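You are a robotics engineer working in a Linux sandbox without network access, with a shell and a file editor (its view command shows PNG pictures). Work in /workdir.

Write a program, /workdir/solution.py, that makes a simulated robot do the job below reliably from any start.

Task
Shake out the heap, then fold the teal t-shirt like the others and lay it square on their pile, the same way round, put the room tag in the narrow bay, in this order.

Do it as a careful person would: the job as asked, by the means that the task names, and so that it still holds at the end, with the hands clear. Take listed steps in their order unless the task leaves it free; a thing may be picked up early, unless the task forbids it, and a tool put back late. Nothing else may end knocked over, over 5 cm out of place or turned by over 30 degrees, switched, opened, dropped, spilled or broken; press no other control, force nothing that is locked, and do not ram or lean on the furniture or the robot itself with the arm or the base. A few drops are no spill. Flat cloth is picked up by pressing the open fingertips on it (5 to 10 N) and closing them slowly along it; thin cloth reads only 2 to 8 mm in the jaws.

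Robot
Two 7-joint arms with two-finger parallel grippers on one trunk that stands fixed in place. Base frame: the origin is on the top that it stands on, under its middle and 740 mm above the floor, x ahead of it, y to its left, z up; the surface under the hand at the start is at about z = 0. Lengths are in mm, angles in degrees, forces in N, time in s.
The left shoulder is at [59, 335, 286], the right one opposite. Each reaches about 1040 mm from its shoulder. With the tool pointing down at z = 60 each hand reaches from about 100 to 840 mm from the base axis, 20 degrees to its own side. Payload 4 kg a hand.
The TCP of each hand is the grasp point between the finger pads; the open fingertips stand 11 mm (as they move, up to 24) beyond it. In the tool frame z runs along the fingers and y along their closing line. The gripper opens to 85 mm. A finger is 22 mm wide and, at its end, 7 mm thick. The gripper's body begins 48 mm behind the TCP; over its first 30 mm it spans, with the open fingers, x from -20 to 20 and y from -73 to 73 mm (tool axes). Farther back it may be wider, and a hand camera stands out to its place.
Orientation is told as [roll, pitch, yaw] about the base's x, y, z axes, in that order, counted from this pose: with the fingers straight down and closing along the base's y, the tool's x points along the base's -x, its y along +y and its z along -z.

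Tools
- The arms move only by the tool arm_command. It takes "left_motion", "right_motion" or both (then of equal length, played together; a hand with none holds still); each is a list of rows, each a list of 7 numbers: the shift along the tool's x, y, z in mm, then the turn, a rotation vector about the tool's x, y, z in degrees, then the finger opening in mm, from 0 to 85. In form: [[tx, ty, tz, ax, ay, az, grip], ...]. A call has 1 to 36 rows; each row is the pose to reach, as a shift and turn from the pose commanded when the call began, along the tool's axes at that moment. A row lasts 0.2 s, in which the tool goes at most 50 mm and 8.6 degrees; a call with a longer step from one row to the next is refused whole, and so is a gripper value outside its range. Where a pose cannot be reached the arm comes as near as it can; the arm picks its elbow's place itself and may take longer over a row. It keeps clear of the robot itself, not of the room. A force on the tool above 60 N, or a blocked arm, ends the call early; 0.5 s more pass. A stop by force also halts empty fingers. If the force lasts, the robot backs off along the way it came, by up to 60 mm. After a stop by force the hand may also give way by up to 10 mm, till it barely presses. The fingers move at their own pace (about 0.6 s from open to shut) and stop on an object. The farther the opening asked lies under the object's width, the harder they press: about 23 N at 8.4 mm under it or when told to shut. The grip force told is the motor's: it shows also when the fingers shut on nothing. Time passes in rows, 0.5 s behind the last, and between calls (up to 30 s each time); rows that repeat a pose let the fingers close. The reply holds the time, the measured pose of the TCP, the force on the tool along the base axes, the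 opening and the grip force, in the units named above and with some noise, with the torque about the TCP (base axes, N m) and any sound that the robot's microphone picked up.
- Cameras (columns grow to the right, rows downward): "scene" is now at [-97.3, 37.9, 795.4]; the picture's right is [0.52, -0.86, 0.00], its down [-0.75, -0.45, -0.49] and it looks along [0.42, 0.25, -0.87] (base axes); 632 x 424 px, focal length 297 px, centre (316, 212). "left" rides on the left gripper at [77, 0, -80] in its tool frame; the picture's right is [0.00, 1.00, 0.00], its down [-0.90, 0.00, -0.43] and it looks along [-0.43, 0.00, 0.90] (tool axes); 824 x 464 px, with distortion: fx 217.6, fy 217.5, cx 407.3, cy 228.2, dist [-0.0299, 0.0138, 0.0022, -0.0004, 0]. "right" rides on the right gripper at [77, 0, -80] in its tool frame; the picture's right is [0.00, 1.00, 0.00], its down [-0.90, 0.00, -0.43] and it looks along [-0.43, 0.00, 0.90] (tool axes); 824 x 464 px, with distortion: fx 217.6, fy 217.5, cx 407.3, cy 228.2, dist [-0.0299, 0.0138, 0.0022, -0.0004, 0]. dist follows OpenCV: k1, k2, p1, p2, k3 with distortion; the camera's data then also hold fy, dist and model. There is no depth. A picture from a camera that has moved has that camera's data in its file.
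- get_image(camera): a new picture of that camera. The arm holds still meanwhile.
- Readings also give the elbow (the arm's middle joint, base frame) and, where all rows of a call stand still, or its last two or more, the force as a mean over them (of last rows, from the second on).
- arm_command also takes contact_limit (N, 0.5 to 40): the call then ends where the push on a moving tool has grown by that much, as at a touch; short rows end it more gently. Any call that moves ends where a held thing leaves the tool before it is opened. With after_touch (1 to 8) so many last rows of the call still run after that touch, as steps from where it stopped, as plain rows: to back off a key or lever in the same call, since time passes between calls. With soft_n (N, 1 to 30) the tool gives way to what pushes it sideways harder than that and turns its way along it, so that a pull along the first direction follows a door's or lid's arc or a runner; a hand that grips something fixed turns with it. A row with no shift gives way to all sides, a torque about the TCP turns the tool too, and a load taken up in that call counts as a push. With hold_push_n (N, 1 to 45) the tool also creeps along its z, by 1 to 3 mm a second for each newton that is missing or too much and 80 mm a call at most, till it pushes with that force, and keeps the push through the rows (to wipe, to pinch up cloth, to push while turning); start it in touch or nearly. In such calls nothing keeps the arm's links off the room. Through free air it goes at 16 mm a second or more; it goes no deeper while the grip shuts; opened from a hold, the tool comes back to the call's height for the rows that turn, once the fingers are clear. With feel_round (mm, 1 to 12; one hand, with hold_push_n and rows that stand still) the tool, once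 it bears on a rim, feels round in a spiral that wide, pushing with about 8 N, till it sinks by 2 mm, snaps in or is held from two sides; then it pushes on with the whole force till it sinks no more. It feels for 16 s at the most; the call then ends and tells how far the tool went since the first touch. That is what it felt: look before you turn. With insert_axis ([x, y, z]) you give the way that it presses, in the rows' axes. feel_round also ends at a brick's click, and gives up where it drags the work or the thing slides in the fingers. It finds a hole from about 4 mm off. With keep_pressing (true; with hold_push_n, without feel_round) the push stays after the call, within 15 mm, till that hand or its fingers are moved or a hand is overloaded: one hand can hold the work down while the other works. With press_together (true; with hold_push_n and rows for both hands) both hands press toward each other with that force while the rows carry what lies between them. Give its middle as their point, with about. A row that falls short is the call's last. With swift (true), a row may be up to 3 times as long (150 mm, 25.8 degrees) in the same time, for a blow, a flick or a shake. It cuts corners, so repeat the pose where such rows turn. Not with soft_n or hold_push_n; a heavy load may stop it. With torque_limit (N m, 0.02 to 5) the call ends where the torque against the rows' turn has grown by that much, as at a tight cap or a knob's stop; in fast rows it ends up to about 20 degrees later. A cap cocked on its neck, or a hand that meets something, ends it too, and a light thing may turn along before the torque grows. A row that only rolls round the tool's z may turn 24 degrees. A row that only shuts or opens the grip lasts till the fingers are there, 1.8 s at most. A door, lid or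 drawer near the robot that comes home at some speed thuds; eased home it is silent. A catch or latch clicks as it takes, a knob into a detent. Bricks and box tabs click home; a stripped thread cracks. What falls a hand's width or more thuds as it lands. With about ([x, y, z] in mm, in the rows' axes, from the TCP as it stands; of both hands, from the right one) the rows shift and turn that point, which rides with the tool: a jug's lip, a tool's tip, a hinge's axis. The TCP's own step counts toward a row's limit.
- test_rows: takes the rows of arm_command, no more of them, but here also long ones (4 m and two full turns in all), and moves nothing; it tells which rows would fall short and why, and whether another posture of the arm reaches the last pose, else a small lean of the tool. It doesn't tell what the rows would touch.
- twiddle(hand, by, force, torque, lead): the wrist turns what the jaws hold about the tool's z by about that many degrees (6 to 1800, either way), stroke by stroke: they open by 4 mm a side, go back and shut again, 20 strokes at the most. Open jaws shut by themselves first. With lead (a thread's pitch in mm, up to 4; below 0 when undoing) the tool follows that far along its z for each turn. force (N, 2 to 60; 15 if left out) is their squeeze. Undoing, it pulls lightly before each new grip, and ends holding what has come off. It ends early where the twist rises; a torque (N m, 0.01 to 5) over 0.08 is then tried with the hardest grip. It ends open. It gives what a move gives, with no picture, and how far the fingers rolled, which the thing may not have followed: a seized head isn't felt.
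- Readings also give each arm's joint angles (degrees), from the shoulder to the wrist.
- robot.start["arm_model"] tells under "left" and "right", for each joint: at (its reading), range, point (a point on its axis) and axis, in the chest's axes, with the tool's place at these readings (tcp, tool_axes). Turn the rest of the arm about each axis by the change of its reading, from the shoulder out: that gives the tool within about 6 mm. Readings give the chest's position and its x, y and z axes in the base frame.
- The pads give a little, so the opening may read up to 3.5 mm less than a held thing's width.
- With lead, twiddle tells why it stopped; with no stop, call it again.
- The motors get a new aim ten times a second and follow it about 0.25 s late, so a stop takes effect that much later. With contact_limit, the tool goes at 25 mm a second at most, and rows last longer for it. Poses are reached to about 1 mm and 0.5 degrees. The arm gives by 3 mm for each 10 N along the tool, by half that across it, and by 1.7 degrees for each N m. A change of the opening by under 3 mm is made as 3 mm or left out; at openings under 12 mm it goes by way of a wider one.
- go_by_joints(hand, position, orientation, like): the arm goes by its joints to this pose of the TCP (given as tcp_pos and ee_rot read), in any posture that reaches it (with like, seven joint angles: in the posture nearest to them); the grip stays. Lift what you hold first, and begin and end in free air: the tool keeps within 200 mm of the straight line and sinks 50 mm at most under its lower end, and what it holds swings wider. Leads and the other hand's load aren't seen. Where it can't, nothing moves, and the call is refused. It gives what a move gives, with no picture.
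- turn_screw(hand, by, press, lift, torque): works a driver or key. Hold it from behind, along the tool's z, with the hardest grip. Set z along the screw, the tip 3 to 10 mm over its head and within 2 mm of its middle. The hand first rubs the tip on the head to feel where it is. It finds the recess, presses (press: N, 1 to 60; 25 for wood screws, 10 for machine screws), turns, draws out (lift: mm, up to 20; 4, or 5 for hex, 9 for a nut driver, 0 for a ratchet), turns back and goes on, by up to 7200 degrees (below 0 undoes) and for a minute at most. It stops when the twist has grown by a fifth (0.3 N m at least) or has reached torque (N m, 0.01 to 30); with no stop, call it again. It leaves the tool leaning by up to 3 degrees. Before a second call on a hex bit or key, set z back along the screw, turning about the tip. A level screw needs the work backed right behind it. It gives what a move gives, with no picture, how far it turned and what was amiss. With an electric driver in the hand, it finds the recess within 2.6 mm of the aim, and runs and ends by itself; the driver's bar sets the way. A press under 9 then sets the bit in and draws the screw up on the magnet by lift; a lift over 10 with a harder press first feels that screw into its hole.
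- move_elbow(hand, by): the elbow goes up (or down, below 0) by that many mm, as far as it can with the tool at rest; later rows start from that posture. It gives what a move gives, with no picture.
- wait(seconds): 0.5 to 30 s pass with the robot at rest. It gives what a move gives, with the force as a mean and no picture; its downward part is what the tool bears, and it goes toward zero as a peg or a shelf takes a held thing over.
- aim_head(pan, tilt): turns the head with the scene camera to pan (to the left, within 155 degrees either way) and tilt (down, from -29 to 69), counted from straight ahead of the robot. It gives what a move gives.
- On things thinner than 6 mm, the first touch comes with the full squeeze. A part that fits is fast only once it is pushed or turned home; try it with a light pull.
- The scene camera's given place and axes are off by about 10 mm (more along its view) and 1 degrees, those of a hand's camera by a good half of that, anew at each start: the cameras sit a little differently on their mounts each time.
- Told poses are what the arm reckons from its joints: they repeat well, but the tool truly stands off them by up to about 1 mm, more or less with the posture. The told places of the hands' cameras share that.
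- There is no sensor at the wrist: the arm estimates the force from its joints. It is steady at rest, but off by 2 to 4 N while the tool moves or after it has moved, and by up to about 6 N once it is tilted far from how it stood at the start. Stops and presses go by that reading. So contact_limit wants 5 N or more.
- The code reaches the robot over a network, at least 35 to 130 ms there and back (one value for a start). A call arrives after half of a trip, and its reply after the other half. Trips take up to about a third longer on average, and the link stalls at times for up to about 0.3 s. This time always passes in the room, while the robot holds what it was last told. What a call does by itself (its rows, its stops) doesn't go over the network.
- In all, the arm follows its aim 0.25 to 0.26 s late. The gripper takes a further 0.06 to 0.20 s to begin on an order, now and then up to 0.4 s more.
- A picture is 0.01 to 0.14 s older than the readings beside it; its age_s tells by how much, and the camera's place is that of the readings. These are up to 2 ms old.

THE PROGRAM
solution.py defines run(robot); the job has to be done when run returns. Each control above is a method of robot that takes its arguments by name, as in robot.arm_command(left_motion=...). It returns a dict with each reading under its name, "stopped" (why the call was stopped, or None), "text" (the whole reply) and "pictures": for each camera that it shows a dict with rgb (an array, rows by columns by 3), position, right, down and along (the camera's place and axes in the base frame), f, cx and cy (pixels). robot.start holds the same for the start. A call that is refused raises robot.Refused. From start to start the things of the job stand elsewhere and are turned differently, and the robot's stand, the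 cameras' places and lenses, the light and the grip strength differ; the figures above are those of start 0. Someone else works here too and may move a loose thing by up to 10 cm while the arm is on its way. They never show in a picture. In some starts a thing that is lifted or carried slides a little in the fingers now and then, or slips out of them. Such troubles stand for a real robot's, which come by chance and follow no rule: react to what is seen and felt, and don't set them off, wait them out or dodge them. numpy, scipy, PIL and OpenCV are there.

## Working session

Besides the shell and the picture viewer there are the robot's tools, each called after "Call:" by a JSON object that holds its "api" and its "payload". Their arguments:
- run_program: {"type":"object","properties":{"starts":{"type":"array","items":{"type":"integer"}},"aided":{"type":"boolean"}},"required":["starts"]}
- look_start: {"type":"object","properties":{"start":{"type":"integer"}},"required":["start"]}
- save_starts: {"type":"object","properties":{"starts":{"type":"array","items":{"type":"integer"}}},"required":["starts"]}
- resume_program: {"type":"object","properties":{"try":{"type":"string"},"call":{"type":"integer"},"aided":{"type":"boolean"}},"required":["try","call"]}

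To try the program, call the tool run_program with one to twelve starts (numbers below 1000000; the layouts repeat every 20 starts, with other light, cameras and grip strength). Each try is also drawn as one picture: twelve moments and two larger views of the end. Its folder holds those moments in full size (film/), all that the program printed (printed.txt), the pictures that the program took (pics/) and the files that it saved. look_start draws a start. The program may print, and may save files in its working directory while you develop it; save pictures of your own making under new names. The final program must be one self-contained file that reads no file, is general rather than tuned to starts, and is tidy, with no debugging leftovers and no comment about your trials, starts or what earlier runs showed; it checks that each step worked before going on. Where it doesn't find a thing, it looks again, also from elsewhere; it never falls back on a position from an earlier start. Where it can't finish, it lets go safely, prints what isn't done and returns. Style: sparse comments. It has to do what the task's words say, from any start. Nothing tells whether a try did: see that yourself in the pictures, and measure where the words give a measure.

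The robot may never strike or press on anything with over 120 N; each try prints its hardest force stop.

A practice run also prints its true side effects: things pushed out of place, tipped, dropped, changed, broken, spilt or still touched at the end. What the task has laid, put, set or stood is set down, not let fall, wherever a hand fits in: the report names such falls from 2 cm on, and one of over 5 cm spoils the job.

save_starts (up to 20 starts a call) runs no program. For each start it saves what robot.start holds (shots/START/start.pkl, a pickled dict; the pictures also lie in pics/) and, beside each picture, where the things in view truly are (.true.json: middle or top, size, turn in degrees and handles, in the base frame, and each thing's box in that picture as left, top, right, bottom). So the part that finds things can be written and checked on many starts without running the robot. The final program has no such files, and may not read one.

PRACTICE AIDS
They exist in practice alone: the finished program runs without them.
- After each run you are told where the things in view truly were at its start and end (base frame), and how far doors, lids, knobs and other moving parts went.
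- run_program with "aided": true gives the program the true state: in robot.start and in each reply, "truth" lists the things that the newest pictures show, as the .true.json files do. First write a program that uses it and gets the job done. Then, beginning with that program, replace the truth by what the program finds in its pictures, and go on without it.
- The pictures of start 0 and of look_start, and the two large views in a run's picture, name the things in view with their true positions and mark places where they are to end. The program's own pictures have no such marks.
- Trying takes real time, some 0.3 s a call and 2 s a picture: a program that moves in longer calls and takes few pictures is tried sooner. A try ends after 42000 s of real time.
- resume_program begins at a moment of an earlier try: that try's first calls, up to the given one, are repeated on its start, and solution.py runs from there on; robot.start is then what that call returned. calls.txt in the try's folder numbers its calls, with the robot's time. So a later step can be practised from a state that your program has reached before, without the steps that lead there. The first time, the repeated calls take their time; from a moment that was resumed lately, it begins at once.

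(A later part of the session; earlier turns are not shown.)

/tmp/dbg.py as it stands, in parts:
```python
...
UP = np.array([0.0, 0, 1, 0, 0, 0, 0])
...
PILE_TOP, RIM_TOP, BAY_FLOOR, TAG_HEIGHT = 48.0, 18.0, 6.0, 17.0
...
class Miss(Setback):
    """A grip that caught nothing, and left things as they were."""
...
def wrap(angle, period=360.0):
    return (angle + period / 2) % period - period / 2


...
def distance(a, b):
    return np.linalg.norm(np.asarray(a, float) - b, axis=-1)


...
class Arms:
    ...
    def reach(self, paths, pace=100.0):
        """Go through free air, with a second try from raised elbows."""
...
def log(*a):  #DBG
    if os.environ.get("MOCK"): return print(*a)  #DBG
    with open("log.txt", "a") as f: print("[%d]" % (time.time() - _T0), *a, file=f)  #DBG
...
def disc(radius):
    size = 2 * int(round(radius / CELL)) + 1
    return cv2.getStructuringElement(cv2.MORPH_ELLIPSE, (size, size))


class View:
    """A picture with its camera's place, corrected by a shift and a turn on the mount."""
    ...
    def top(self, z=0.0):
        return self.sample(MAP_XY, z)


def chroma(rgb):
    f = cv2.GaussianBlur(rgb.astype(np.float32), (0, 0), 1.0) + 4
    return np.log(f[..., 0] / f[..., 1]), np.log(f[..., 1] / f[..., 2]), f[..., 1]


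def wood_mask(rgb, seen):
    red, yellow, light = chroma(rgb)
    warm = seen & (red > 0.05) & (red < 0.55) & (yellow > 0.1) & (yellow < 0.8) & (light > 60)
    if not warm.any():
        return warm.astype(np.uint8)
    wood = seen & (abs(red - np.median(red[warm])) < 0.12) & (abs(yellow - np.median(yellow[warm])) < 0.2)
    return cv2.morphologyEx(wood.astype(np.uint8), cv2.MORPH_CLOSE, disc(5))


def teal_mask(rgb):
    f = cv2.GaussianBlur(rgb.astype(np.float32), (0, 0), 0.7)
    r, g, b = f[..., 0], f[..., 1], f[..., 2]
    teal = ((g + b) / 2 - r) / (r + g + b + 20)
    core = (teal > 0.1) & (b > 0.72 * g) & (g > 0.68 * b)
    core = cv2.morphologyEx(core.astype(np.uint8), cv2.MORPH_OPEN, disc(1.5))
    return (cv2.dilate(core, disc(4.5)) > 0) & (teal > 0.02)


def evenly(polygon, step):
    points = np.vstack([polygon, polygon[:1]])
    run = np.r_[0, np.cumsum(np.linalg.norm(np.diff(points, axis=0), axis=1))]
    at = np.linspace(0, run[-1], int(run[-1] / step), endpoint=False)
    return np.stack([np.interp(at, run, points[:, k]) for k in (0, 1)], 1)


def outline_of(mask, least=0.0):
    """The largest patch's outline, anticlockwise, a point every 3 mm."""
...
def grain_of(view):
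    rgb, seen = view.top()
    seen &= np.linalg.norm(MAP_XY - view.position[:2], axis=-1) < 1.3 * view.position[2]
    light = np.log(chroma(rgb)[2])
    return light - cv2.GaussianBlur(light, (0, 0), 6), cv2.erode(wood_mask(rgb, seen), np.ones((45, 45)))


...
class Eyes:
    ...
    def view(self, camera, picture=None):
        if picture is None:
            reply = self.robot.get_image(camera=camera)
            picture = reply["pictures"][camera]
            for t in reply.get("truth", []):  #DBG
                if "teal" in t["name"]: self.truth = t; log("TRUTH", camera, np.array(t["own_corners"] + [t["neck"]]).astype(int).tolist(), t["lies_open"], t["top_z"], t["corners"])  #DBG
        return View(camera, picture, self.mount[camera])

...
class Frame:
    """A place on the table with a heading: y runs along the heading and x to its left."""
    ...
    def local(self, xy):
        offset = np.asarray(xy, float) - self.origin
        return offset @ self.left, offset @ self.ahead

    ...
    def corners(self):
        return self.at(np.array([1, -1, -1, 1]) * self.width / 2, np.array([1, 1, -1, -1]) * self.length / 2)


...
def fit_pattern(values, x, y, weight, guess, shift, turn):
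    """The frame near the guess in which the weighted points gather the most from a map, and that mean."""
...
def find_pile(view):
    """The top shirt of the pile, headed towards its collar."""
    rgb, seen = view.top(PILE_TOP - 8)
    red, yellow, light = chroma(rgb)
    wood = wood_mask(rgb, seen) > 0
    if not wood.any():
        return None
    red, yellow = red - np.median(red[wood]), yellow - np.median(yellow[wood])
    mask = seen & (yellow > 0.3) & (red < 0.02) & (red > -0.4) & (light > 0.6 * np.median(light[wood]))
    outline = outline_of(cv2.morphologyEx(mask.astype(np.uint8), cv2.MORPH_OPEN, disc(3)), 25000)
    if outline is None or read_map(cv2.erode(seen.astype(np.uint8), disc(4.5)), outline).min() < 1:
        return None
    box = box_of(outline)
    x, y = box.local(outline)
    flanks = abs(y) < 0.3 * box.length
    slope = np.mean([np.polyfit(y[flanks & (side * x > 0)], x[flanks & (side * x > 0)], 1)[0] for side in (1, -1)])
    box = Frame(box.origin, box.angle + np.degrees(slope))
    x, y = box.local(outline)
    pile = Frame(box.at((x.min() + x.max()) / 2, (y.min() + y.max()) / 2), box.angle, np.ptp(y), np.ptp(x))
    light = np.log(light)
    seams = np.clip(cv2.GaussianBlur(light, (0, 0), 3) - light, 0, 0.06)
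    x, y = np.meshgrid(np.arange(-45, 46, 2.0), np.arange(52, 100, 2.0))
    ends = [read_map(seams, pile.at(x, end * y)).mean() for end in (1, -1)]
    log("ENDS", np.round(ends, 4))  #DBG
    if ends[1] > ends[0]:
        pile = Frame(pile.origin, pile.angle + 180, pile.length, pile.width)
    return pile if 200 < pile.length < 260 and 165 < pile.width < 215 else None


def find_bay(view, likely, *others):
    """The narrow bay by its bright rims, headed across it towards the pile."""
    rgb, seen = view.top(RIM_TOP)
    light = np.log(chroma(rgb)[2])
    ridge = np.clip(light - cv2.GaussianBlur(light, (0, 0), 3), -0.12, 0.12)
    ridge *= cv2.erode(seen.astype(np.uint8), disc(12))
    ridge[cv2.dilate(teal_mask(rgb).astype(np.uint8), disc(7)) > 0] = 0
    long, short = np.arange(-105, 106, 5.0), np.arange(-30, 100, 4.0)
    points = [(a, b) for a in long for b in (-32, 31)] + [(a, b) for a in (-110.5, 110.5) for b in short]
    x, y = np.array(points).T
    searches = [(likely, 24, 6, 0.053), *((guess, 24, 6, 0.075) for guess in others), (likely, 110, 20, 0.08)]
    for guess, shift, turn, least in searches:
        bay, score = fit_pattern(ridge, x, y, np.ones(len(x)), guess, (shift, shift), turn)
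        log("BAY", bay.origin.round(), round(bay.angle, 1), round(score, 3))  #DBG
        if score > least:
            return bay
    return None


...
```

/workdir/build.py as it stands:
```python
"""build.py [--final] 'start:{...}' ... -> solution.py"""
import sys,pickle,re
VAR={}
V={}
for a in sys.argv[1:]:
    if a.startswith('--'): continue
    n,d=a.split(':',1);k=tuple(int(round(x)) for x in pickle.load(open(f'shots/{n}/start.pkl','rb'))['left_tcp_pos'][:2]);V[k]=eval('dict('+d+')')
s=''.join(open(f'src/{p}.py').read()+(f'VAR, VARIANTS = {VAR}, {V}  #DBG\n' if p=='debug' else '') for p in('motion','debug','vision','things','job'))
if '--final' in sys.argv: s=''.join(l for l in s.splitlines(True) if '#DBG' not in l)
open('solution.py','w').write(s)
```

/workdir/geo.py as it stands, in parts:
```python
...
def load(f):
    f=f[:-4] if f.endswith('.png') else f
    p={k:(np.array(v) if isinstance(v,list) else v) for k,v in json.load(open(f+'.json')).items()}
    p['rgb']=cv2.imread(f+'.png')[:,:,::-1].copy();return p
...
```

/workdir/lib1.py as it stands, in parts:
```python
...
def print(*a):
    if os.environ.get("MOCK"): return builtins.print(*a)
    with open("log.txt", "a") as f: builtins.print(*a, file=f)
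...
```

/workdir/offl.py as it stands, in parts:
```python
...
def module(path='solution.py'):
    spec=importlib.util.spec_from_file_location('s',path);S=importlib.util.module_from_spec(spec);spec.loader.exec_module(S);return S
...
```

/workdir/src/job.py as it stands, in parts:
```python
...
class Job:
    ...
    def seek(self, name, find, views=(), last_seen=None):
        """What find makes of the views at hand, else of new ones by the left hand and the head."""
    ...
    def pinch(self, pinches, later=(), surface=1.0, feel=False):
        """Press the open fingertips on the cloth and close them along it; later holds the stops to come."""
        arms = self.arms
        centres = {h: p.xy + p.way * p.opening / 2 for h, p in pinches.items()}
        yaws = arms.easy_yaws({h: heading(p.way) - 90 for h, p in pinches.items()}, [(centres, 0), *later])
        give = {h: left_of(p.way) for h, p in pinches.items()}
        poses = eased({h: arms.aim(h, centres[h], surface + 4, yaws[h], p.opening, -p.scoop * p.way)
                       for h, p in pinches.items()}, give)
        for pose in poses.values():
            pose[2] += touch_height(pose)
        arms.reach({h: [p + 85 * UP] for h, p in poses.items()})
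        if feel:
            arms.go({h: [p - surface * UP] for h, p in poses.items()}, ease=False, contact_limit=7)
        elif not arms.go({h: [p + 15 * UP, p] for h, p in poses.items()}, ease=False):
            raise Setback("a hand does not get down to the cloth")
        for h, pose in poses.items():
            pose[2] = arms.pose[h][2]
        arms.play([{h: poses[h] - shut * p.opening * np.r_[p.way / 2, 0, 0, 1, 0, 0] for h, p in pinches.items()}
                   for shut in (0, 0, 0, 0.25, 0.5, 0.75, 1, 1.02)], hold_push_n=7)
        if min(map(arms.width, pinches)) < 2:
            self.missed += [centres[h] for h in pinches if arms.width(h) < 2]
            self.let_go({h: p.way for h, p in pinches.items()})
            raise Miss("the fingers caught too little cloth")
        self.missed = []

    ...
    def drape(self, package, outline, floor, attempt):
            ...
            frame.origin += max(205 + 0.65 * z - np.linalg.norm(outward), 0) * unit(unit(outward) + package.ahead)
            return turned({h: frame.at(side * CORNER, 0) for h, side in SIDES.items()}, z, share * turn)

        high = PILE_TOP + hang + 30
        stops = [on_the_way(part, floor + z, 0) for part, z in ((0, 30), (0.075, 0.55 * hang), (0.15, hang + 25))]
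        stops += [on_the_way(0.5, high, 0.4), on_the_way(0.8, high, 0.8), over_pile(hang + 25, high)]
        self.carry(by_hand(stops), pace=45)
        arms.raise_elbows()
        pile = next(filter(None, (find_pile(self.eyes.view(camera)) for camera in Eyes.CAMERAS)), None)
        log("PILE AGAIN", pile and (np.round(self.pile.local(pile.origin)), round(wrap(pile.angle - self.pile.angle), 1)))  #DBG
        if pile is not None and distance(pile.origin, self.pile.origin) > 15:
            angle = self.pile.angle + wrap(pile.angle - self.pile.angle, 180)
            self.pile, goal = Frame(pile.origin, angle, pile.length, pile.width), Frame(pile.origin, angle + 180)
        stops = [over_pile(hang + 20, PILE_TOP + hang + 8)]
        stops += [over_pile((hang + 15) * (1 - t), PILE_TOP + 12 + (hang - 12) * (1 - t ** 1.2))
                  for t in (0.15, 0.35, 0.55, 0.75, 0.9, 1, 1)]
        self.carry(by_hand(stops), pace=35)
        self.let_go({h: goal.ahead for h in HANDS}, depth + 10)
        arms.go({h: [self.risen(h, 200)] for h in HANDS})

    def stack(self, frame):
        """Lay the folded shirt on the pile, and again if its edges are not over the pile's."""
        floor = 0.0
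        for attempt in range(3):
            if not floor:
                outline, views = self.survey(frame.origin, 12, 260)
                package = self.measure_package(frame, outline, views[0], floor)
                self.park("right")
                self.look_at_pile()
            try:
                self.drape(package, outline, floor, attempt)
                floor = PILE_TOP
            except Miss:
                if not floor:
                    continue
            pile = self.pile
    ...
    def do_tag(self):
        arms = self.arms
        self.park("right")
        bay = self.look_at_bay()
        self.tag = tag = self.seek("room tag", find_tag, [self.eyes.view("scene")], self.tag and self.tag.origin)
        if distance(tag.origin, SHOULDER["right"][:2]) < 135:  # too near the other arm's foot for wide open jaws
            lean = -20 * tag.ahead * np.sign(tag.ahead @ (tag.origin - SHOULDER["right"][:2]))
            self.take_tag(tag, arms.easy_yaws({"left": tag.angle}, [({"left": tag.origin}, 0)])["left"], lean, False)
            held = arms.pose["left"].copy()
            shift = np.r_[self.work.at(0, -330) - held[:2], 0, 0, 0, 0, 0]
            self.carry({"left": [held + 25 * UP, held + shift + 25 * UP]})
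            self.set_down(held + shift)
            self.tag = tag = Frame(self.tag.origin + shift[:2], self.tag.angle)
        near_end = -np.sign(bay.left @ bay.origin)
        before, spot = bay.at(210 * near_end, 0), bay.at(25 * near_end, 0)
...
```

View /workdir/view/a.png

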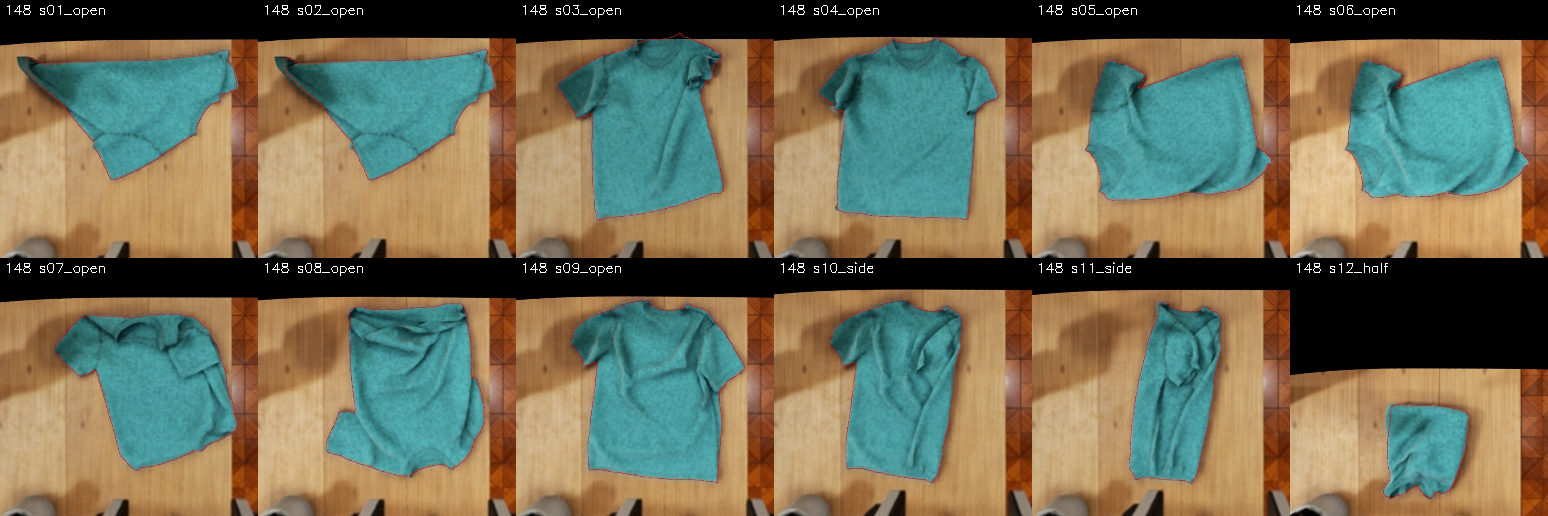

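```bash
cd /workdir && grep -B3 -A3 'has been moved' runs/012_start14/log.txt | grep -v MOVE | cut -c1-160; python - <<'E'
def sub(path,a,b):
    s=open(path).read();assert s.count(a)==1,(path,a,s.count(a));open(path,'w').write(s.replace(a,b))
V,T,J='src/vision.py','src/things.py','src/job.py'
sub(T,'''    red, yellow, light = chroma(rgb)
    wood = wood_mask(rgb, seen) > 0
    if not wood.any():
        return None
    red, yellow = red - np.median(red[wood]), yellow - np.median(yellow[wood])
    mask = seen & (yellow > 0.3) & (red < 0.02) & (red > -0.4) & (light > 0.6 * np.median(light[wood]))
    outline = outline_of(cv2.morphologyEx(mask.astype(np.uint8), cv2.MORPH_OPEN, disc(3)), 25000)
''','''    outline = outline_of(yellow_mask(rgb, seen), 25000)
''')
sub(T,'''    light = np.log(light)
    seams''','''    light = np.log(chroma(rgb)[2])
    seams''')
sub(V,'''def teal_mask(rgb):''','''def yellow_mask(rgb, seen):
    red, yellow, light = chroma(rgb)
    wood = wood_mask(rgb, seen) > 0
    if not wood.any():
        return wood
    red, yellow = red - np.median(red[wood]), yellow - np.median(yellow[wood])
    mask = seen & (yellow > 0.3) & (red < 0.02) & (red > -0.4) & (light > 0.6 * np.median(light[wood]))
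    return cv2.morphologyEx(mask.astype(np.uint8), cv2.MORPH_OPEN, disc(3)) > 0


def teal_mask(rgb):''')
sub(T,'''def find_bay(''','''def follow_pile(view, pile):
    """Where a known pile is now, in a view in which the teal shirt hides a part of it."""
    rgb, seen = view.top(PILE_TOP - 8)
    values = (2.0 * yellow_mask(rgb, seen) - 1) * (seen & ~teal_mask(rgb))
    rings = [evenly(Frame((0, 0), 90, pile.length + grow, pile.width + grow).corners(), 14) for grow in (-16, 16)]
    weight = np.repeat([1.0, -1.0], [len(ring) for ring in rings])
    found, score = fit_pattern(values, *np.vstack(rings).T, weight, pile, (120, 120), 6)
    log("PILE AGAIN", np.round(pile.local(found.origin)), round(found.angle - pile.angle, 1), round(score, 2))  #DBG
    return found if score > 0.5 and distance(found.origin, pile.origin) > 15 else pile


def find_bay(''')
sub(J,'''        pile = next(filter(None, (find_pile(self.eyes.view(camera)) for camera in Eyes.CAMERAS)), None)
        log("PILE AGAIN", pile and (np.round(self.pile.local(pile.origin)), round(wrap(pile.angle - self.pile.angle), 1)))  #DBG
        if pile is not None and distance(pile.origin, self.pile.origin) > 15:
            angle = self.pile.angle + wrap(pile.angle - self.pile.angle, 180)
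            self.pile, goal = Frame(pile.origin, angle, pile.length, pile.width), Frame(pile.origin, angle + 180)
''','''        if not floor:
            self.pile = follow_pile(self.eyes.view("left"), self.pile)
            goal = Frame(self.pile.origin, self.pile.angle + 180)
''')
sub(J,'''        arms.reach({h: [p + 85 * UP] for h, p in poses.items()})
        if feel:''','''        try:
            arms.reach({h: [p + 85 * UP] for h, p in poses.items()})
        except Setback as setback:
            self.missed += centres.values()
            raise Miss(setback) from None
        if feel:''')
sub(J,'''        self.tag = tag = self.seek("room tag", find_tag, [self.eyes.view("scene")], self.tag and self.tag.origin)
''','''        tag = self.seek("room tag", find_tag, [self.eyes.view("scene")], self.tag and self.tag.origin)
        self.tag = tag = self.tag if self.tag and distance(tag.origin, self.tag.origin) < 60 else tag
''')
E
python build.py; cp solution.py /tmp/dbg.py; cat > t14.py <<'E'
import offl,geo,glob,os,numpy as np,pickle,time
S=offl.module('/tmp/dbg.py');out=[];S.log=lambda *a:out.append(a)
D=pickle.load(open('/tmp/pk.pkl','rb'));rng=np.random.default_rng(0)
num=lambda f:int(os.path.basename(f).split('_')[0])
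for d,(_,mount,pile,items) in sorted(D.items()):
    fin=[fs[0] for k,fs,o in items if k=='pile']
    if not fin or d<'runs/013': continue
    L=[f for f in sorted(glob.glob(d+'/pics/*_left.png'),key=num) if num(f)<num(fin[0])]
    p=S.find_pile(S.View('left',geo.load(L[-2]),mount['left']))
    if p is None: print(d,'no pile');continue
    v=S.View('left',geo.load(L[-1]),mount['left']);out.clear();t=time.time();S.follow_pile(v,p);t=time.time()-t
    q=S.Frame(p.origin+rng.uniform(-70,70,2),p.angle,p.length,p.width);r=S.follow_pile(v,q)
    print(d,out[0][1:],'| from afar',np.round(p.local(r.origin)),'%.1fs'%t)
E
python t14.py
```

```text
[3863] TRUTH left [[508, 275, 55], [522, 311, 63], [585, 329, 58], [534, 251, 56], [501, 321, 49]] 0.27 82.0 [[607.0, 120.0, 59.0], [697.0, 238.0, 62.0], [559.0
[3863] TAG (array([275.5, -84.2]), 40, 74, 31)
[3863] SETBACK the tag has been moved
runs/013_start0 (array([ 1., -2.]), np.float64(0.8), np.float64(0.51)) | from afar [ 4. -2.] 0.4s
runs/013_start10 (array([7., 4.]), np.float64(-3.2), np.float64(0.48)) | from afar [93.  2.] 0.4s
runs/013_start11 (array([ 1., -2.]), np.float64(0.0), np.float64(0.72)) | from afar [ 1. -1.] 0.4s
runs/013_start13 (array([-3., -1.]), np.float64(0.5), np.float64(0.69)) | from afar [-3. -1.] 0.4s
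runs/013_start15 (array([ 2., 10.]), np.float64(2.5), np.float64(0.48)) | from afar [-52.  32.] 0.4s
runs/013_start16 (array([ 3., -2.]), np.float64(1.5), np.float64(0.61)) | from afar [ 2. -1.] 0.4s
runs/013_start7 (array([-2., -1.]), np.float64(0.0), np.float64(0.66)) | from afar [-2. -1.] 0.4s
runs/014_start21 (array([-2.,  0.]), np.float64(0.0), np.float64(0.55)) | from afar [-1. -1.] 0.4s
runs/014_start22 (array([ 6., -2.]), np.float64(1.5), np.float64(0.53)) | from afar [ 1. -2.] 0.4s
runs/014_start23 (array([ 4., -3.]), np.float64(3.5), np.float64(0.59)) | from afar [ 2. -3.] 0.4s
runs/014_start24 (array([-1., -1.]), np.float64(-0.2), np.float64(0.75)) | from afar [-1. -0.] 0.4s
runs/014_start25 (array([-1., -0.]), np.float64(-0.2), np.float64(0.54)) | from afar [-1. -2.] 0.4s
runs/014_start26 (array([ 1., -1.]), np.float64(-0.5), np.float64(0.54)) | from afar [ 1. -0.] 0.4s
runs/014_start27 (array([0., 0.]), np.float64(0.2), np.float64(0.53)) | from afar [-0. -0.] 0.4s
runs/014_start28 (array([ 1., -3.]), np.float64(0.5), np.float64(0.63)) | from afar [ 1. -3.] 0.4s
runs/014_start37 (array([-1.,  1.]), np.float64(0.2), np.float64(0.59)) | from afar [4. 1.] 0.4s
runs/015_start140 (array([ 3., -2.]), np.float64(1.2), np.float64(0.52)) | from afar [ 3. -2.] 0.4s
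runs/015_start142 (array([ 1., -1.]), np.float64(-0.2), np.float64(0.6)) | from afar [ 1. -1.] 0.4s
runs/015_start143 (array([2., 2.]), np.float64(1.0), np.float64(0.54)) | from afar [2. 2.] 0.4s
runs/015_start144 (array([-3., 10.]), np.float64(-1.8), np.float64(0.59)) | from afar [-4. 10.] 0.4s
runs/015_start145 (array([-2.,  1.]), np.float64(-1.2), np.float64(0.51)) | from afar [ 1. -2.] 0.4s
runs/015_start146 (array([-2., -1.]), np.float64(-0.5), np.float64(0.56)) | from afar [-2. -1.] 0.4s
runs/015_start147 (array([1., 3.]), np.float64(-2.0), np.float64(0.51)) | from afar [ 0. -2.] 0.4s
runs/015_start148 (array([-2., -1.]), np.float64(-0.8), np.float64(0.74)) | from afar [-1. -1.] 0.4s
runs/015_start149 (array([ 4., -1.]), np.float64(0.5), np.float64(0.57)) | from afar [ 4. -1.] 0.4s
```

```bash
cd /workdir && python - <<'E'
def sub(path,a,b):
    s=open(path).read();assert s.count(a)==1,(path,a,s.count(a));open(path,'w').write(s.replace(a,b))
sub('src/things.py','score > 0.5 and distance(found.origin, pile.origin) > 15','score > 0.42 and distance(found.origin, pile.origin) > 18')
sub('src/job.py','''        if not floor:
            self.pile = follow_pile(self.eyes.view("left"), self.pile)
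            goal = Frame(self.pile.origin, self.pile.angle + 180)
''','''        self.pile = follow_pile(self.eyes.view("left"), self.pile)
        goal = Frame(self.pile.origin, self.pile.angle + 180)
''')
E
python build.py; sh mk.sh 1 9 | cut -c1-150; rm -rf exp/src_017; cp -r src exp/src_017
```

```text
--- 9
PLACE trunk 385 tray 583 top 541.0
MOVE 2 {'swift': True} t=15.9 miss 0 r [330, -560, 290, -90, -6, 5] w 85.0 q[-10,15,40,92,-8,85,141] 
PACKAGE [278.  29.] 51.3 213 173 x -95.0 91.0 full 0.92 creased 0.0
MOVE 7 {'swift': True} t=250.2 miss 0 r [330, -560, 290, -90, -6, 5] w 50.0 q[-11,15,39,92,-8,85,141] 
  !! {'STRETCH': 25}
MOVE 24  t=264.3 miss 0 l [553, 532, 270, -129, -10, 4] w 2.4 q[-18,39,1,53,6,96,-32] r [458, 419, 270, -129, 8, 33] w 2.4 q[61,58,15,25,-25,66,-2] 
  !! {'STRETCH': 25}
MOVE 13  t=267.9 miss 0 l [721, 395, 60, -129, -8, 4] w 2.4 q[-4,71,1,25,4,92,-47] r [626, 282, 60, -129, 8, 22] w 2.4 q[46,73,13,25,-26,63,15] 
PACKAGE [609. 393.] 683.3 224 222 x -113.0 114.0 full 0.90 creased 99.0
SETBACK the folded shirt is not of the pile's size
MOVE 3  t=277.0 miss 0 l [583, 390, 280, -173, 0, 0] w 50.0 q[-13,31,-11,66,6,84,-4] r [330, -560, 290, -90, -6, 5] w 50.0 q[-20,14,26,91,-5,84,137] 
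SETBACK the shirt does not unfold
MOVE 2  t=305.0 miss 0 r [291, 260, 310, -82, 1, 2] w 50.0 q[67,49,-7,26,5,103,28] 
SETBACK the shirt does not unfold
MOVE 2  t=343.1 miss 0 r [291, 260, 310, -82, 1, 2] w 50.0 q[67,49,-8,26,6,103,28] 
  !!SHORT left 7 22 [281. 199. 514.] 15 3 30 [ -4.  -2. -33.  73.   0. 113.  -8.]
MOVE 22 {'swift': True} t=370.6 miss 0 l [335, -55, 500, -201, 7, -10] w 2.4 q[33,20,-40,46,17,105,-44] 
PACKAGE [274.  31.] 53.8 220 181 x -102.0 101.0 full 0.89 creased 0.0
MOVE 7 {'swift': True} t=671.2 miss 0 r [330, -560, 290, -90, -6, 5] w 50.0 q[-36,13,6,91,-1,84,132] 
PACKAGE [638. 385.] 682.5 206 206 x -108.0 112.0 full 0.88 creased 31.5
FINAL beyond (left right collar fold) [ 11.  20. -25.   1.] box [ -2. -12.] 1.7
MOVE 10 {'swift': True} t=699.4 miss 0 l [758, 386, 148, -128, 1, 19] w 44.0 q[6,65,10,25,10,90,-54] r [666, 270, 151, -128, 8, 32] w 44.0 q[34,69,-16
  !! {'HANDS': (6, [748.0, 401.0, 40.0], [660.0, 293.0, 38.0])}
MOVE 8 {'hold_push_n': 7} t=703.2 miss 22 l [740, 405, 47, -128, -2, 19] w 2.4 q[5,68,10,38,10,78,-56] r [650, 295, 47, -128, 6, 31] w 2.4 q[40,76,7,2
  !! {'STRETCH': 28}
MOVE 12  t=706.4 miss 0 l [576, 529, 262, -129, -2, 19] w 2.4 q[-4,32,10,69,14,76,-41] r [481, 416, 262, -129, 9, 34] w 2.4 q[59,59,13,25,-25,64,0] 
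  !! {'STRETCH': 28}
MOVE 13  t=709.9 miss 0 l [738, 396, 60, -129, -2, 19] w 2.4 q[6,66,9,39,11,78,-55] r [642, 284, 60, -129, 7, 30] w 2.4 q[41,71,6,33,-30,53,24] 
PACKAGE [632. 393.] 679.2 236 203 x -108.0 117.0 full 0.88 creased 22.5
FINAL beyond (left right collar fold) [12. 26.  4.  9.] box [-4. -3.] -1.6
MOVE 10 {'swift': True} t=720.5 miss 0 l [761, 379, 149, -131, 1, 18] w 44.0 q[6,65,9,25,10,90,-52] r [661, 270, 153, -131, 5, 35] w 44.0 q[37,68,6,25
  !! {'HANDS': (3, [752.0, 395.0, 40.0], [656.0, 298.0, 37.0])}
MOVE 8 {'hold_push_n': 7} t=724.3 miss 25 l [744, 400, 47, -131, -2, 21] w 2.4 q[7,68,10,37,11,78,-54] r [646, 298, 47, -131, 5, 34] w 2.4 q[40,75,5,2
PACKAGE [625. 375.] 676.0 244 193 x -109.0 107.0 full 0.83 creased 4.5
FINAL beyond (left right collar fold) [26. -7. -5. 14.] box [14. -8.] -4.7
SETBACK the shirt does not lie square on the pile
MOVE 3  t=740.4 miss 0 l [603, 389, 280, -174, 0, 0] w 50.0 q[-10,34,-7,61,4,86,-2] r [330, -560, 290, -90, -6, 5] w 50.0 q[-26,13,19,91,-4,84,135] 
SETBACK the shirt does not unfold
MOVE 2  t=768.3 miss 0 r [291, 260, 310, -82, 1, 2] w 50.0 q[66,50,-13,25,10,103,27] 
SETBACK the shirt does not unfold
MOVE 2  t=805.1 miss 0 r [291, 260, 310, -82, 1, 2] w 50.0 q[65,50,-15,25,12,103,26] 
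TAG IN BAY (array([25., -0.]), 0)
MOVE 8 {'swift': True} t=840.3 miss 0 l [480, 330, 290, -90, 0, 0] w 85.0 q[23,16,31,88,-9,78,-81] 
== start 9 t 840 awake 452
```

```bash
cd /workdir && python - <<'E'
import re,glob,numpy as np
for f in sorted(glob.glob('runs/01[1-4]_start*/log.txt')):
    L=None;out=[]
    for l in open(f):
        if 'MOVE' not in l: continue
        a=re.search(r' l \[(-?\d+), (-?\d+), (-?\d+)[^\]]*\] w ([\d.]+)',l);b=re.search(r' r \[(-?\d+), (-?\d+), (-?\d+)',l)
        if a: L=list(map(float,a.groups()))
        if 'hold_push' in l and b and not a and L[3]<15: out.append(round(np.hypot(float(b[1])-L[0],float(b[2])-L[1])))
    print(f[5:-8],out,end='; ')
E
```

```text
011_start0 [388]; 011_start1 [406]; 011_start12 [382]; 011_start14 [411]; 011_start18 [397]; 011_start3 [385]; 011_start5 [413]; 011_start6 [399, 412, 436, 479]; 011_start7 [411]; 012_start13 [377]; 012_start14 [416]; 012_start18 [411]; 012_start2 [421, 306, 249, 354, 299, 332, 337, 352, 391, 316, 336]; 012_start4 [394, 292, 374, 355, 426]; 012_start5 [418]; 012_start6 [418]; 012_start7 [403]; 012_start8 [406]; 012_start9 [367, 385]; 013_start0 [397]; 013_start1 [406]; 013_start10 [394]; 013_start11 [412]; 013_start12 [406]; 013_start13 [410]; 013_start15 [415]; 013_start16 [391]; 013_start19 [393, 449, 465]; 013_start7 [415]; 014_start21 [397]; 014_start22 [419]; 014_start23 [394]; 014_start24 [400]; 014_start25 [400]; 014_start26 [417]; 014_start27 [376]; 014_start28 [409]; 014_start29 [404]; 014_start37 [398]; 
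```

Call:
{"api": "run_program", "payload": {"starts": [150,151,152,153,154,155,156,157,158,159], "aided": false}}

```text
start 150: the program ran to its end; ended at 290 s after 137 calls; force stops 0; side effects: none; picture: runs/017_start150/film.png
truly, at the start (base frame, mm): teal t-shirt middle [480.0, 705.0, 32.0], its own corners (two of the hem, then the upper outer ends) [[422.0, 651.0, 1.0], [473.0, 703.0, 1.0], [581.0, 660.0, 1.0], [389.0, 729.0, 1.0]], the middle of its top edge [559.0, 741.0, 5.0], 21% lying open; room tag middle [142.0, -180.0, 9.0], turned 33.0 degrees; narrow bay top [694.0, 290.0, 6.0], turned 47.0 degrees; folded yellow t-shirt middle [584.0, 397.0, 37.0], turned 47.0 degrees; folded red t-shirt middle [575.0, 401.0, 16.0], turned 46.0 degrees; washing tray middle [602.0, 377.0, 9.0], turned 47.0 degrees; red tape gun middle [303.0, 791.0, 29.0], turned 45.0 degrees
truly, at the end (base frame, mm): teal t-shirt middle [591.0, 390.0, 61.0], its own corners (two of the hem, then the upper outer ends) [[507.0, 411.0, 58.0], [587.0, 446.0, 66.0], [571.0, 463.0, 58.0], [563.0, 424.0, 54.0]], the middle of its top edge [482.0, 424.0, 54.0], 30% lying open; room tag middle [680.0, 272.0, 15.0], turned 46.0 degrees; narrow bay top [694.0, 290.0, 6.0], turned 47.0 degrees; folded yellow t-shirt middle [585.0, 397.0, 37.0], turned 47.0 degrees; folded red t-shirt middle [576.0, 402.0, 16.0], turned 46.0 degrees; washing tray middle [602.0, 377.0, 9.0], turned 47.0 degrees

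start 151: the program ran to its end; ended at 225 s after 112 calls; force stops 0; side effects: none; picture: runs/017_start151/film.png
truly, at the start (base frame, mm): teal t-shirt middle [509.0, 675.0, 32.0], its own corners (two of the hem, then the upper outer ends) [[458.0, 614.0, 1.0], [502.0, 673.0, 1.0], [615.0, 644.0, 1.0], [415.0, 688.0, 1.0]], the middle of its top edge [583.0, 721.0, 5.0], 21% lying open; room tag middle [185.0, -243.0, 9.0], turned 27.0 degrees; narrow bay top [768.0, 278.0, 6.0], turned 58.0 degrees; red tape gun middle [338.0, 756.0, 29.0], turned 45.0 degrees; folded yellow t-shirt middle [639.0, 360.0, 37.0], turned 59.0 degrees; folded red t-shirt middle [627.0, 359.0, 16.0], turned 58.0 degrees
truly, at the end (base frame, mm): teal t-shirt middle [655.0, 352.0, 61.0], its own corners (two of the hem, then the upper outer ends) [[564.0, 362.0, 55.0], [578.0, 409.0, 59.0], [672.0, 385.0, 56.0], [631.0, 351.0, 52.0]], the middle of its top edge [564.0, 399.0, 49.0], 26% lying open; room tag middle [756.0, 257.0, 15.0], turned 58.0 degrees; narrow bay top [768.0, 278.0, 6.0], turned 58.0 degrees; folded yellow t-shirt middle [639.0, 360.0, 37.0], turned 59.0 degrees; folded red t-shirt middle [627.0, 359.0, 16.0], turned 58.0 degrees; washing tray middle [660.0, 344.0, 9.0], turned 58.0 degrees

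start 152: the program ran to its end; ended at 324 s after 152 calls; force stops 0; side effects: none; picture: runs/017_start152/film.png
truly, at the start (base frame, mm): teal t-shirt middle [532.0, 620.0, 32.0], its own corners (two of the hem, then the upper outer ends) [[475.0, 565.0, 1.0], [525.0, 618.0, 1.0], [634.0, 577.0, 1.0], [440.0, 643.0, 1.0]], the middle of its top edge [611.0, 657.0, 5.0], 21% lying open; room tag middle [220.0, -271.0, 9.0], turned 58.0 degrees; narrow bay top [753.0, 193.0, 6.0], turned 35.0 degrees; folded yellow t-shirt middle [667.0, 320.0, 37.0], turned 36.0 degrees; red tape gun middle [373.0, 720.0, 29.0], turned 45.0 degrees; folded red t-shirt middle [666.0, 329.0, 16.0], turned 34.0 degrees; washing tray middle [680.0, 297.0, 9.0], turned 35.0 degrees
truly, at the end (base frame, mm): teal t-shirt middle [675.0, 310.0, 62.0], its own corners (two of the hem, then the upper outer ends) [[598.0, 357.0, 59.0], [661.0, 400.0, 58.0], [793.0, 321.0, 48.0], [630.0, 303.0, 63.0]], the middle of its top edge [603.0, 392.0, 49.0], 30% lying open; room tag middle [735.0, 179.0, 15.0], turned 35.0 degrees; narrow bay top [753.0, 193.0, 6.0], turned 35.0 degrees; folded yellow t-shirt middle [667.0, 320.0, 37.0], turned 36.0 degrees; folded red t-shirt middle [667.0, 329.0, 16.0], turned 34.0 degrees; washing tray middle [680.0, 297.0, 9.0], turned 35.0 degrees

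start 153: the program ran to its end; ended at 253 s after 137 calls; force stops 0; side effects: none; picture: runs/017_start153/film.png
truly, at the start (base frame, mm): teal t-shirt middle [459.0, 553.0, 32.0], its own corners (two of the hem, then the upper outer ends) [[407.0, 493.0, 1.0], [452.0, 551.0, 1.0], [564.0, 519.0, 1.0], [366.0, 568.0, 1.0]], the middle of its top edge [534.0, 597.0, 5.0], 21% lying open; room tag middle [161.0, -336.0, 9.0], turned 43.0 degrees; narrow bay top [675.0, 133.0, 6.0], turned 36.0 degrees; red tape gun middle [303.0, 650.0, 29.0], turned 45.0 degrees; folded yellow t-shirt middle [587.0, 258.0, 37.0], turned 37.0 degrees; folded red t-shirt middle [587.0, 267.0, 16.0], turned 35.0 degrees; washing tray middle [601.0, 235.0, 9.0], turned 36.0 degrees
truly, at the end (base frame, mm): teal t-shirt middle [594.0, 249.0, 61.0], its own corners (two of the hem, then the upper outer ends) [[527.0, 300.0, 57.0], [567.0, 323.0, 60.0], [629.0, 300.0, 57.0], [552.0, 229.0, 57.0]], the middle of its top edge [522.0, 333.0, 49.0], 27% lying open; room tag middle [665.0, 127.0, 15.0], turned 38.0 degrees; narrow bay top [683.0, 143.0, 6.0], turned 38.0 degrees; folded yellow t-shirt middle [590.0, 264.0, 37.0], turned 38.0 degrees; folded red t-shirt middle [588.0, 272.0, 16.0], turned 37.0 degrees; washing tray middle [605.0, 242.0, 9.0], turned 38.0 degrees

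start 154: the program ran to its end; ended at 255 s after 131 calls; force stops 0; side effects: none; picture: runs/017_start154/film.png
truly, at the start (base frame, mm): teal t-shirt middle [472.0, 527.0, 32.0], its own corners (two of the hem, then the upper outer ends) [[428.0, 461.0, 1.0], [466.0, 524.0, 1.0], [581.0, 507.0, 1.0], [378.0, 529.0, 1.0]], the middle of its top edge [541.0, 580.0, 5.0], 20% lying open; room tag middle [160.0, -325.0, 9.0], turned 39.0 degrees; narrow bay top [690.0, 161.0, 6.0], turned 51.0 degrees; red tape gun middle [303.0, 650.0, 29.0], turned 45.0 degrees; folded yellow t-shirt middle [572.0, 258.0, 37.0], turned 52.0 degrees; folded red t-shirt middle [560.0, 260.0, 16.0], turned 51.0 degrees
truly, at the end (base frame, mm): teal t-shirt middle [583.0, 254.0, 61.0], its own corners (two of the hem, then the upper outer ends) [[500.0, 273.0, 56.0], [533.0, 324.0, 61.0], [590.0, 304.0, 57.0], [549.0, 243.0, 64.0]], the middle of its top edge [507.0, 321.0, 49.0], 27% lying open; room tag middle [675.0, 140.0, 15.0], turned 52.0 degrees; narrow bay top [690.0, 161.0, 6.0], turned 51.0 degrees; folded yellow t-shirt middle [572.0, 258.0, 37.0], turned 52.0 degrees; folded red t-shirt middle [561.0, 260.0, 16.0], turned 51.0 degrees; washing tray middle [591.0, 240.0, 9.0], turned 51.0 degrees

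start 155: the program ran to its end; ended at 215 s after 107 calls; force stops 0; side effects: none; picture: runs/017_start155/film.png
truly, at the start (base frame, mm): teal t-shirt middle [464.0, 656.0, 32.0], its own corners (two of the hem, then the upper outer ends) [[411.0, 597.0, 1.0], [457.0, 654.0, 1.0], [569.0, 620.0, 1.0], [371.0, 672.0, 1.0]], the middle of its top edge [540.0, 699.0, 5.0], 21% lying open; room tag middle [143.0, -198.0, 9.0], turned 42.0 degrees; narrow bay top [714.0, 287.0, 6.0], turned 51.0 degrees; red tape gun middle [303.0, 791.0, 29.0], turned 45.0 degrees; folded yellow t-shirt middle [596.0, 385.0, 37.0], turned 52.0 degrees; folded red t-shirt middle [585.0, 387.0, 16.0], turned 50.0 degrees; washing tray middle [615.0, 367.0, 9.0], turned 51.0 degrees
truly, at the end (base frame, mm): teal t-shirt middle [607.0, 375.0, 64.0], its own corners (two of the hem, then the upper outer ends) [[543.0, 384.0, 64.0], [578.0, 420.0, 65.0], [583.0, 449.0, 63.0], [600.0, 368.0, 56.0]], the middle of its top edge [511.0, 426.0, 59.0], 28% lying open; room tag middle [698.0, 268.0, 15.0], turned 51.0 degrees; narrow bay top [714.0, 287.0, 6.0], turned 51.0 degrees; folded yellow t-shirt middle [596.0, 385.0, 37.0], turned 52.0 degrees; folded red t-shirt middle [585.0, 387.0, 16.0], turned 50.0 degrees; washing tray middle [615.0, 367.0, 9.0], turned 51.0 degrees

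start 156: the program ran to its end; ended at 215 s after 108 calls; force stops 0; side effects: none; picture: runs/017_start156/film.png
truly, at the start (base frame, mm): teal t-shirt middle [534.0, 619.0, 32.0], its own corners (two of the hem, then the upper outer ends) [[485.0, 557.0, 1.0], [527.0, 617.0, 1.0], [641.0, 591.0, 1.0], [440.0, 629.0, 1.0]], the middle of its top edge [606.0, 667.0, 5.0], 20% lying open; room tag middle [220.0, -255.0, 9.0], turned 29.0 degrees; narrow bay top [788.0, 236.0, 6.0], turned 54.0 degrees; red tape gun middle [373.0, 720.0, 29.0], turned 45.0 degrees; folded yellow t-shirt middle [666.0, 329.0, 37.0], turned 54.0 degrees; folded red t-shirt middle [654.0, 329.0, 16.0], turned 53.0 degrees; washing tray middle [686.0, 311.0, 9.0], turned 54.0 degrees
truly, at the end (base frame, mm): teal t-shirt middle [683.0, 322.0, 61.0], its own corners (two of the hem, then the upper outer ends) [[590.0, 335.0, 62.0], [637.0, 379.0, 66.0], [696.0, 355.0, 56.0], [657.0, 327.0, 53.0]], the middle of its top edge [598.0, 380.0, 49.0], 30% lying open; room tag middle [773.0, 214.0, 15.0], turned 53.0 degrees; narrow bay top [788.0, 236.0, 6.0], turned 54.0 degrees; folded yellow t-shirt middle [666.0, 329.0, 37.0], turned 54.0 degrees; folded red t-shirt middle [654.0, 329.0, 16.0], turned 53.0 degrees; washing tray middle [686.0, 311.0, 9.0], turned 54.0 degrees

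start 157: the program ran to its end; ended at 472 s after 209 calls; force stops 0; side effects: none; picture: runs/017_start157/film.png
truly, at the start (base frame, mm): teal t-shirt middle [495.0, 696.0, 32.0], its own corners (two of the hem, then the upper outer ends) [[437.0, 643.0, 1.0], [488.0, 695.0, 1.0], [596.0, 651.0, 1.0], [404.0, 722.0, 1.0]], the middle of its top edge [575.0, 732.0, 5.0], 21% lying open; room tag middle [156.0, -178.0, 9.0], turned 61.0 degrees; narrow bay top [713.0, 292.0, 6.0], turned 49.0 degrees; folded yellow t-shirt middle [600.0, 395.0, 37.0], turned 49.0 degrees; folded red t-shirt middle [590.0, 398.0, 16.0], turned 48.0 degrees; red tape gun middle [303.0, 791.0, 29.0], turned 45.0 degrees; washing tray middle [618.0, 376.0, 9.0], turned 49.0 degrees
truly, at the end (base frame, mm): teal t-shirt middle [607.0, 391.0, 61.0], its own corners (two of the hem, then the upper outer ends) [[528.0, 434.0, 60.0], [560.0, 463.0, 64.0], [614.0, 430.0, 56.0], [605.0, 303.0, 58.0]], the middle of its top edge [536.0, 472.0, 49.0], 26% lying open; room tag middle [697.0, 272.0, 15.0], turned 48.0 degrees; narrow bay top [713.0, 292.0, 6.0], turned 49.0 degrees; folded yellow t-shirt middle [600.0, 395.0, 37.0], turned 49.0 degrees; folded red t-shirt middle [590.0, 398.0, 16.0], turned 48.0 degrees; washing tray middle [618.0, 376.0, 9.0], turned 49.0 degrees

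start 158: the program ran to its end; ended at 251 s after 126 calls; force stops 0; side effects: none; picture: runs/017_start158/film.png
truly, at the start (base frame, mm): teal t-shirt middle [520.0, 657.0, 32.0], its own corners (two of the hem, then the upper outer ends) [[467.0, 598.0, 1.0], [513.0, 654.0, 1.0], [625.0, 621.0, 1.0], [427.0, 673.0, 1.0]], the middle of its top edge [596.0, 699.0, 5.0], 20% lying open; room tag middle [168.0, -237.0, 9.0], turned 64.0 degrees; narrow bay top [757.0, 273.0, 6.0], turned 52.0 degrees; folded yellow t-shirt middle [637.0, 369.0, 37.0], turned 53.0 degrees; folded red t-shirt middle [625.0, 370.0, 16.0], turned 51.0 degrees; red tape gun middle [338.0, 756.0, 29.0], turned 45.0 degrees; washing tray middle [657.0, 351.0, 9.0], turned 52.0 degrees
truly, at the end (base frame, mm): teal t-shirt middle [649.0, 359.0, 62.0], its own corners (two of the hem, then the upper outer ends) [[570.0, 396.0, 58.0], [614.0, 428.0, 56.0], [664.0, 394.0, 63.0], [630.0, 341.0, 62.0]], the middle of its top edge [547.0, 409.0, 49.0], 27% lying open; room tag middle [743.0, 251.0, 15.0], turned 52.0 degrees; narrow bay top [757.0, 273.0, 6.0], turned 52.0 degrees; folded yellow t-shirt middle [637.0, 369.0, 37.0], turned 53.0 degrees; folded red t-shirt middle [625.0, 370.0, 16.0], turned 51.0 degrees; washing tray middle [657.0, 351.0, 9.0], turned 52.0 degrees

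start 159: the program ran to its end; ended at 408 s after 194 calls; force stops 0; side effects: none; picture: runs/017_start159/film.png
truly, at the start (base frame, mm): teal t-shirt middle [471.0, 701.0, 32.0], its own corners (two of the hem, then the upper outer ends) [[419.0, 641.0, 1.0], [464.0, 699.0, 1.0], [577.0, 667.0, 1.0], [378.0, 715.0, 1.0]], the middle of its top edge [546.0, 745.0, 5.0], 20% lying open; room tag middle [128.0, -195.0, 9.0], turned 31.0 degrees; narrow bay top [681.0, 290.0, 6.0], turned 46.0 degrees; folded yellow t-shirt middle [572.0, 397.0, 37.0], turned 47.0 degrees; folded red t-shirt middle [564.0, 402.0, 16.0], turned 46.0 degrees; washing tray middle [590.0, 377.0, 9.0], turned 46.0 degrees
truly, at the end (base frame, mm): teal t-shirt middle [583.0, 385.0, 63.0], its own corners (two of the hem, then the upper outer ends) [[502.0, 424.0, 60.0], [550.0, 452.0, 68.0], [652.0, 404.0, 57.0], [568.0, 407.0, 63.0]], the middle of its top edge [502.0, 449.0, 52.0], 26% lying open; room tag middle [665.0, 271.0, 15.0], turned 46.0 degrees; narrow bay top [681.0, 290.0, 6.0], turned 46.0 degrees; folded yellow t-shirt middle [572.0, 397.0, 37.0], turned 47.0 degrees; folded red t-shirt middle [564.0, 402.0, 16.0], turned 46.0 degrees; washing tray middle [590.0, 377.0, 9.0], turned 46.0 degrees
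```

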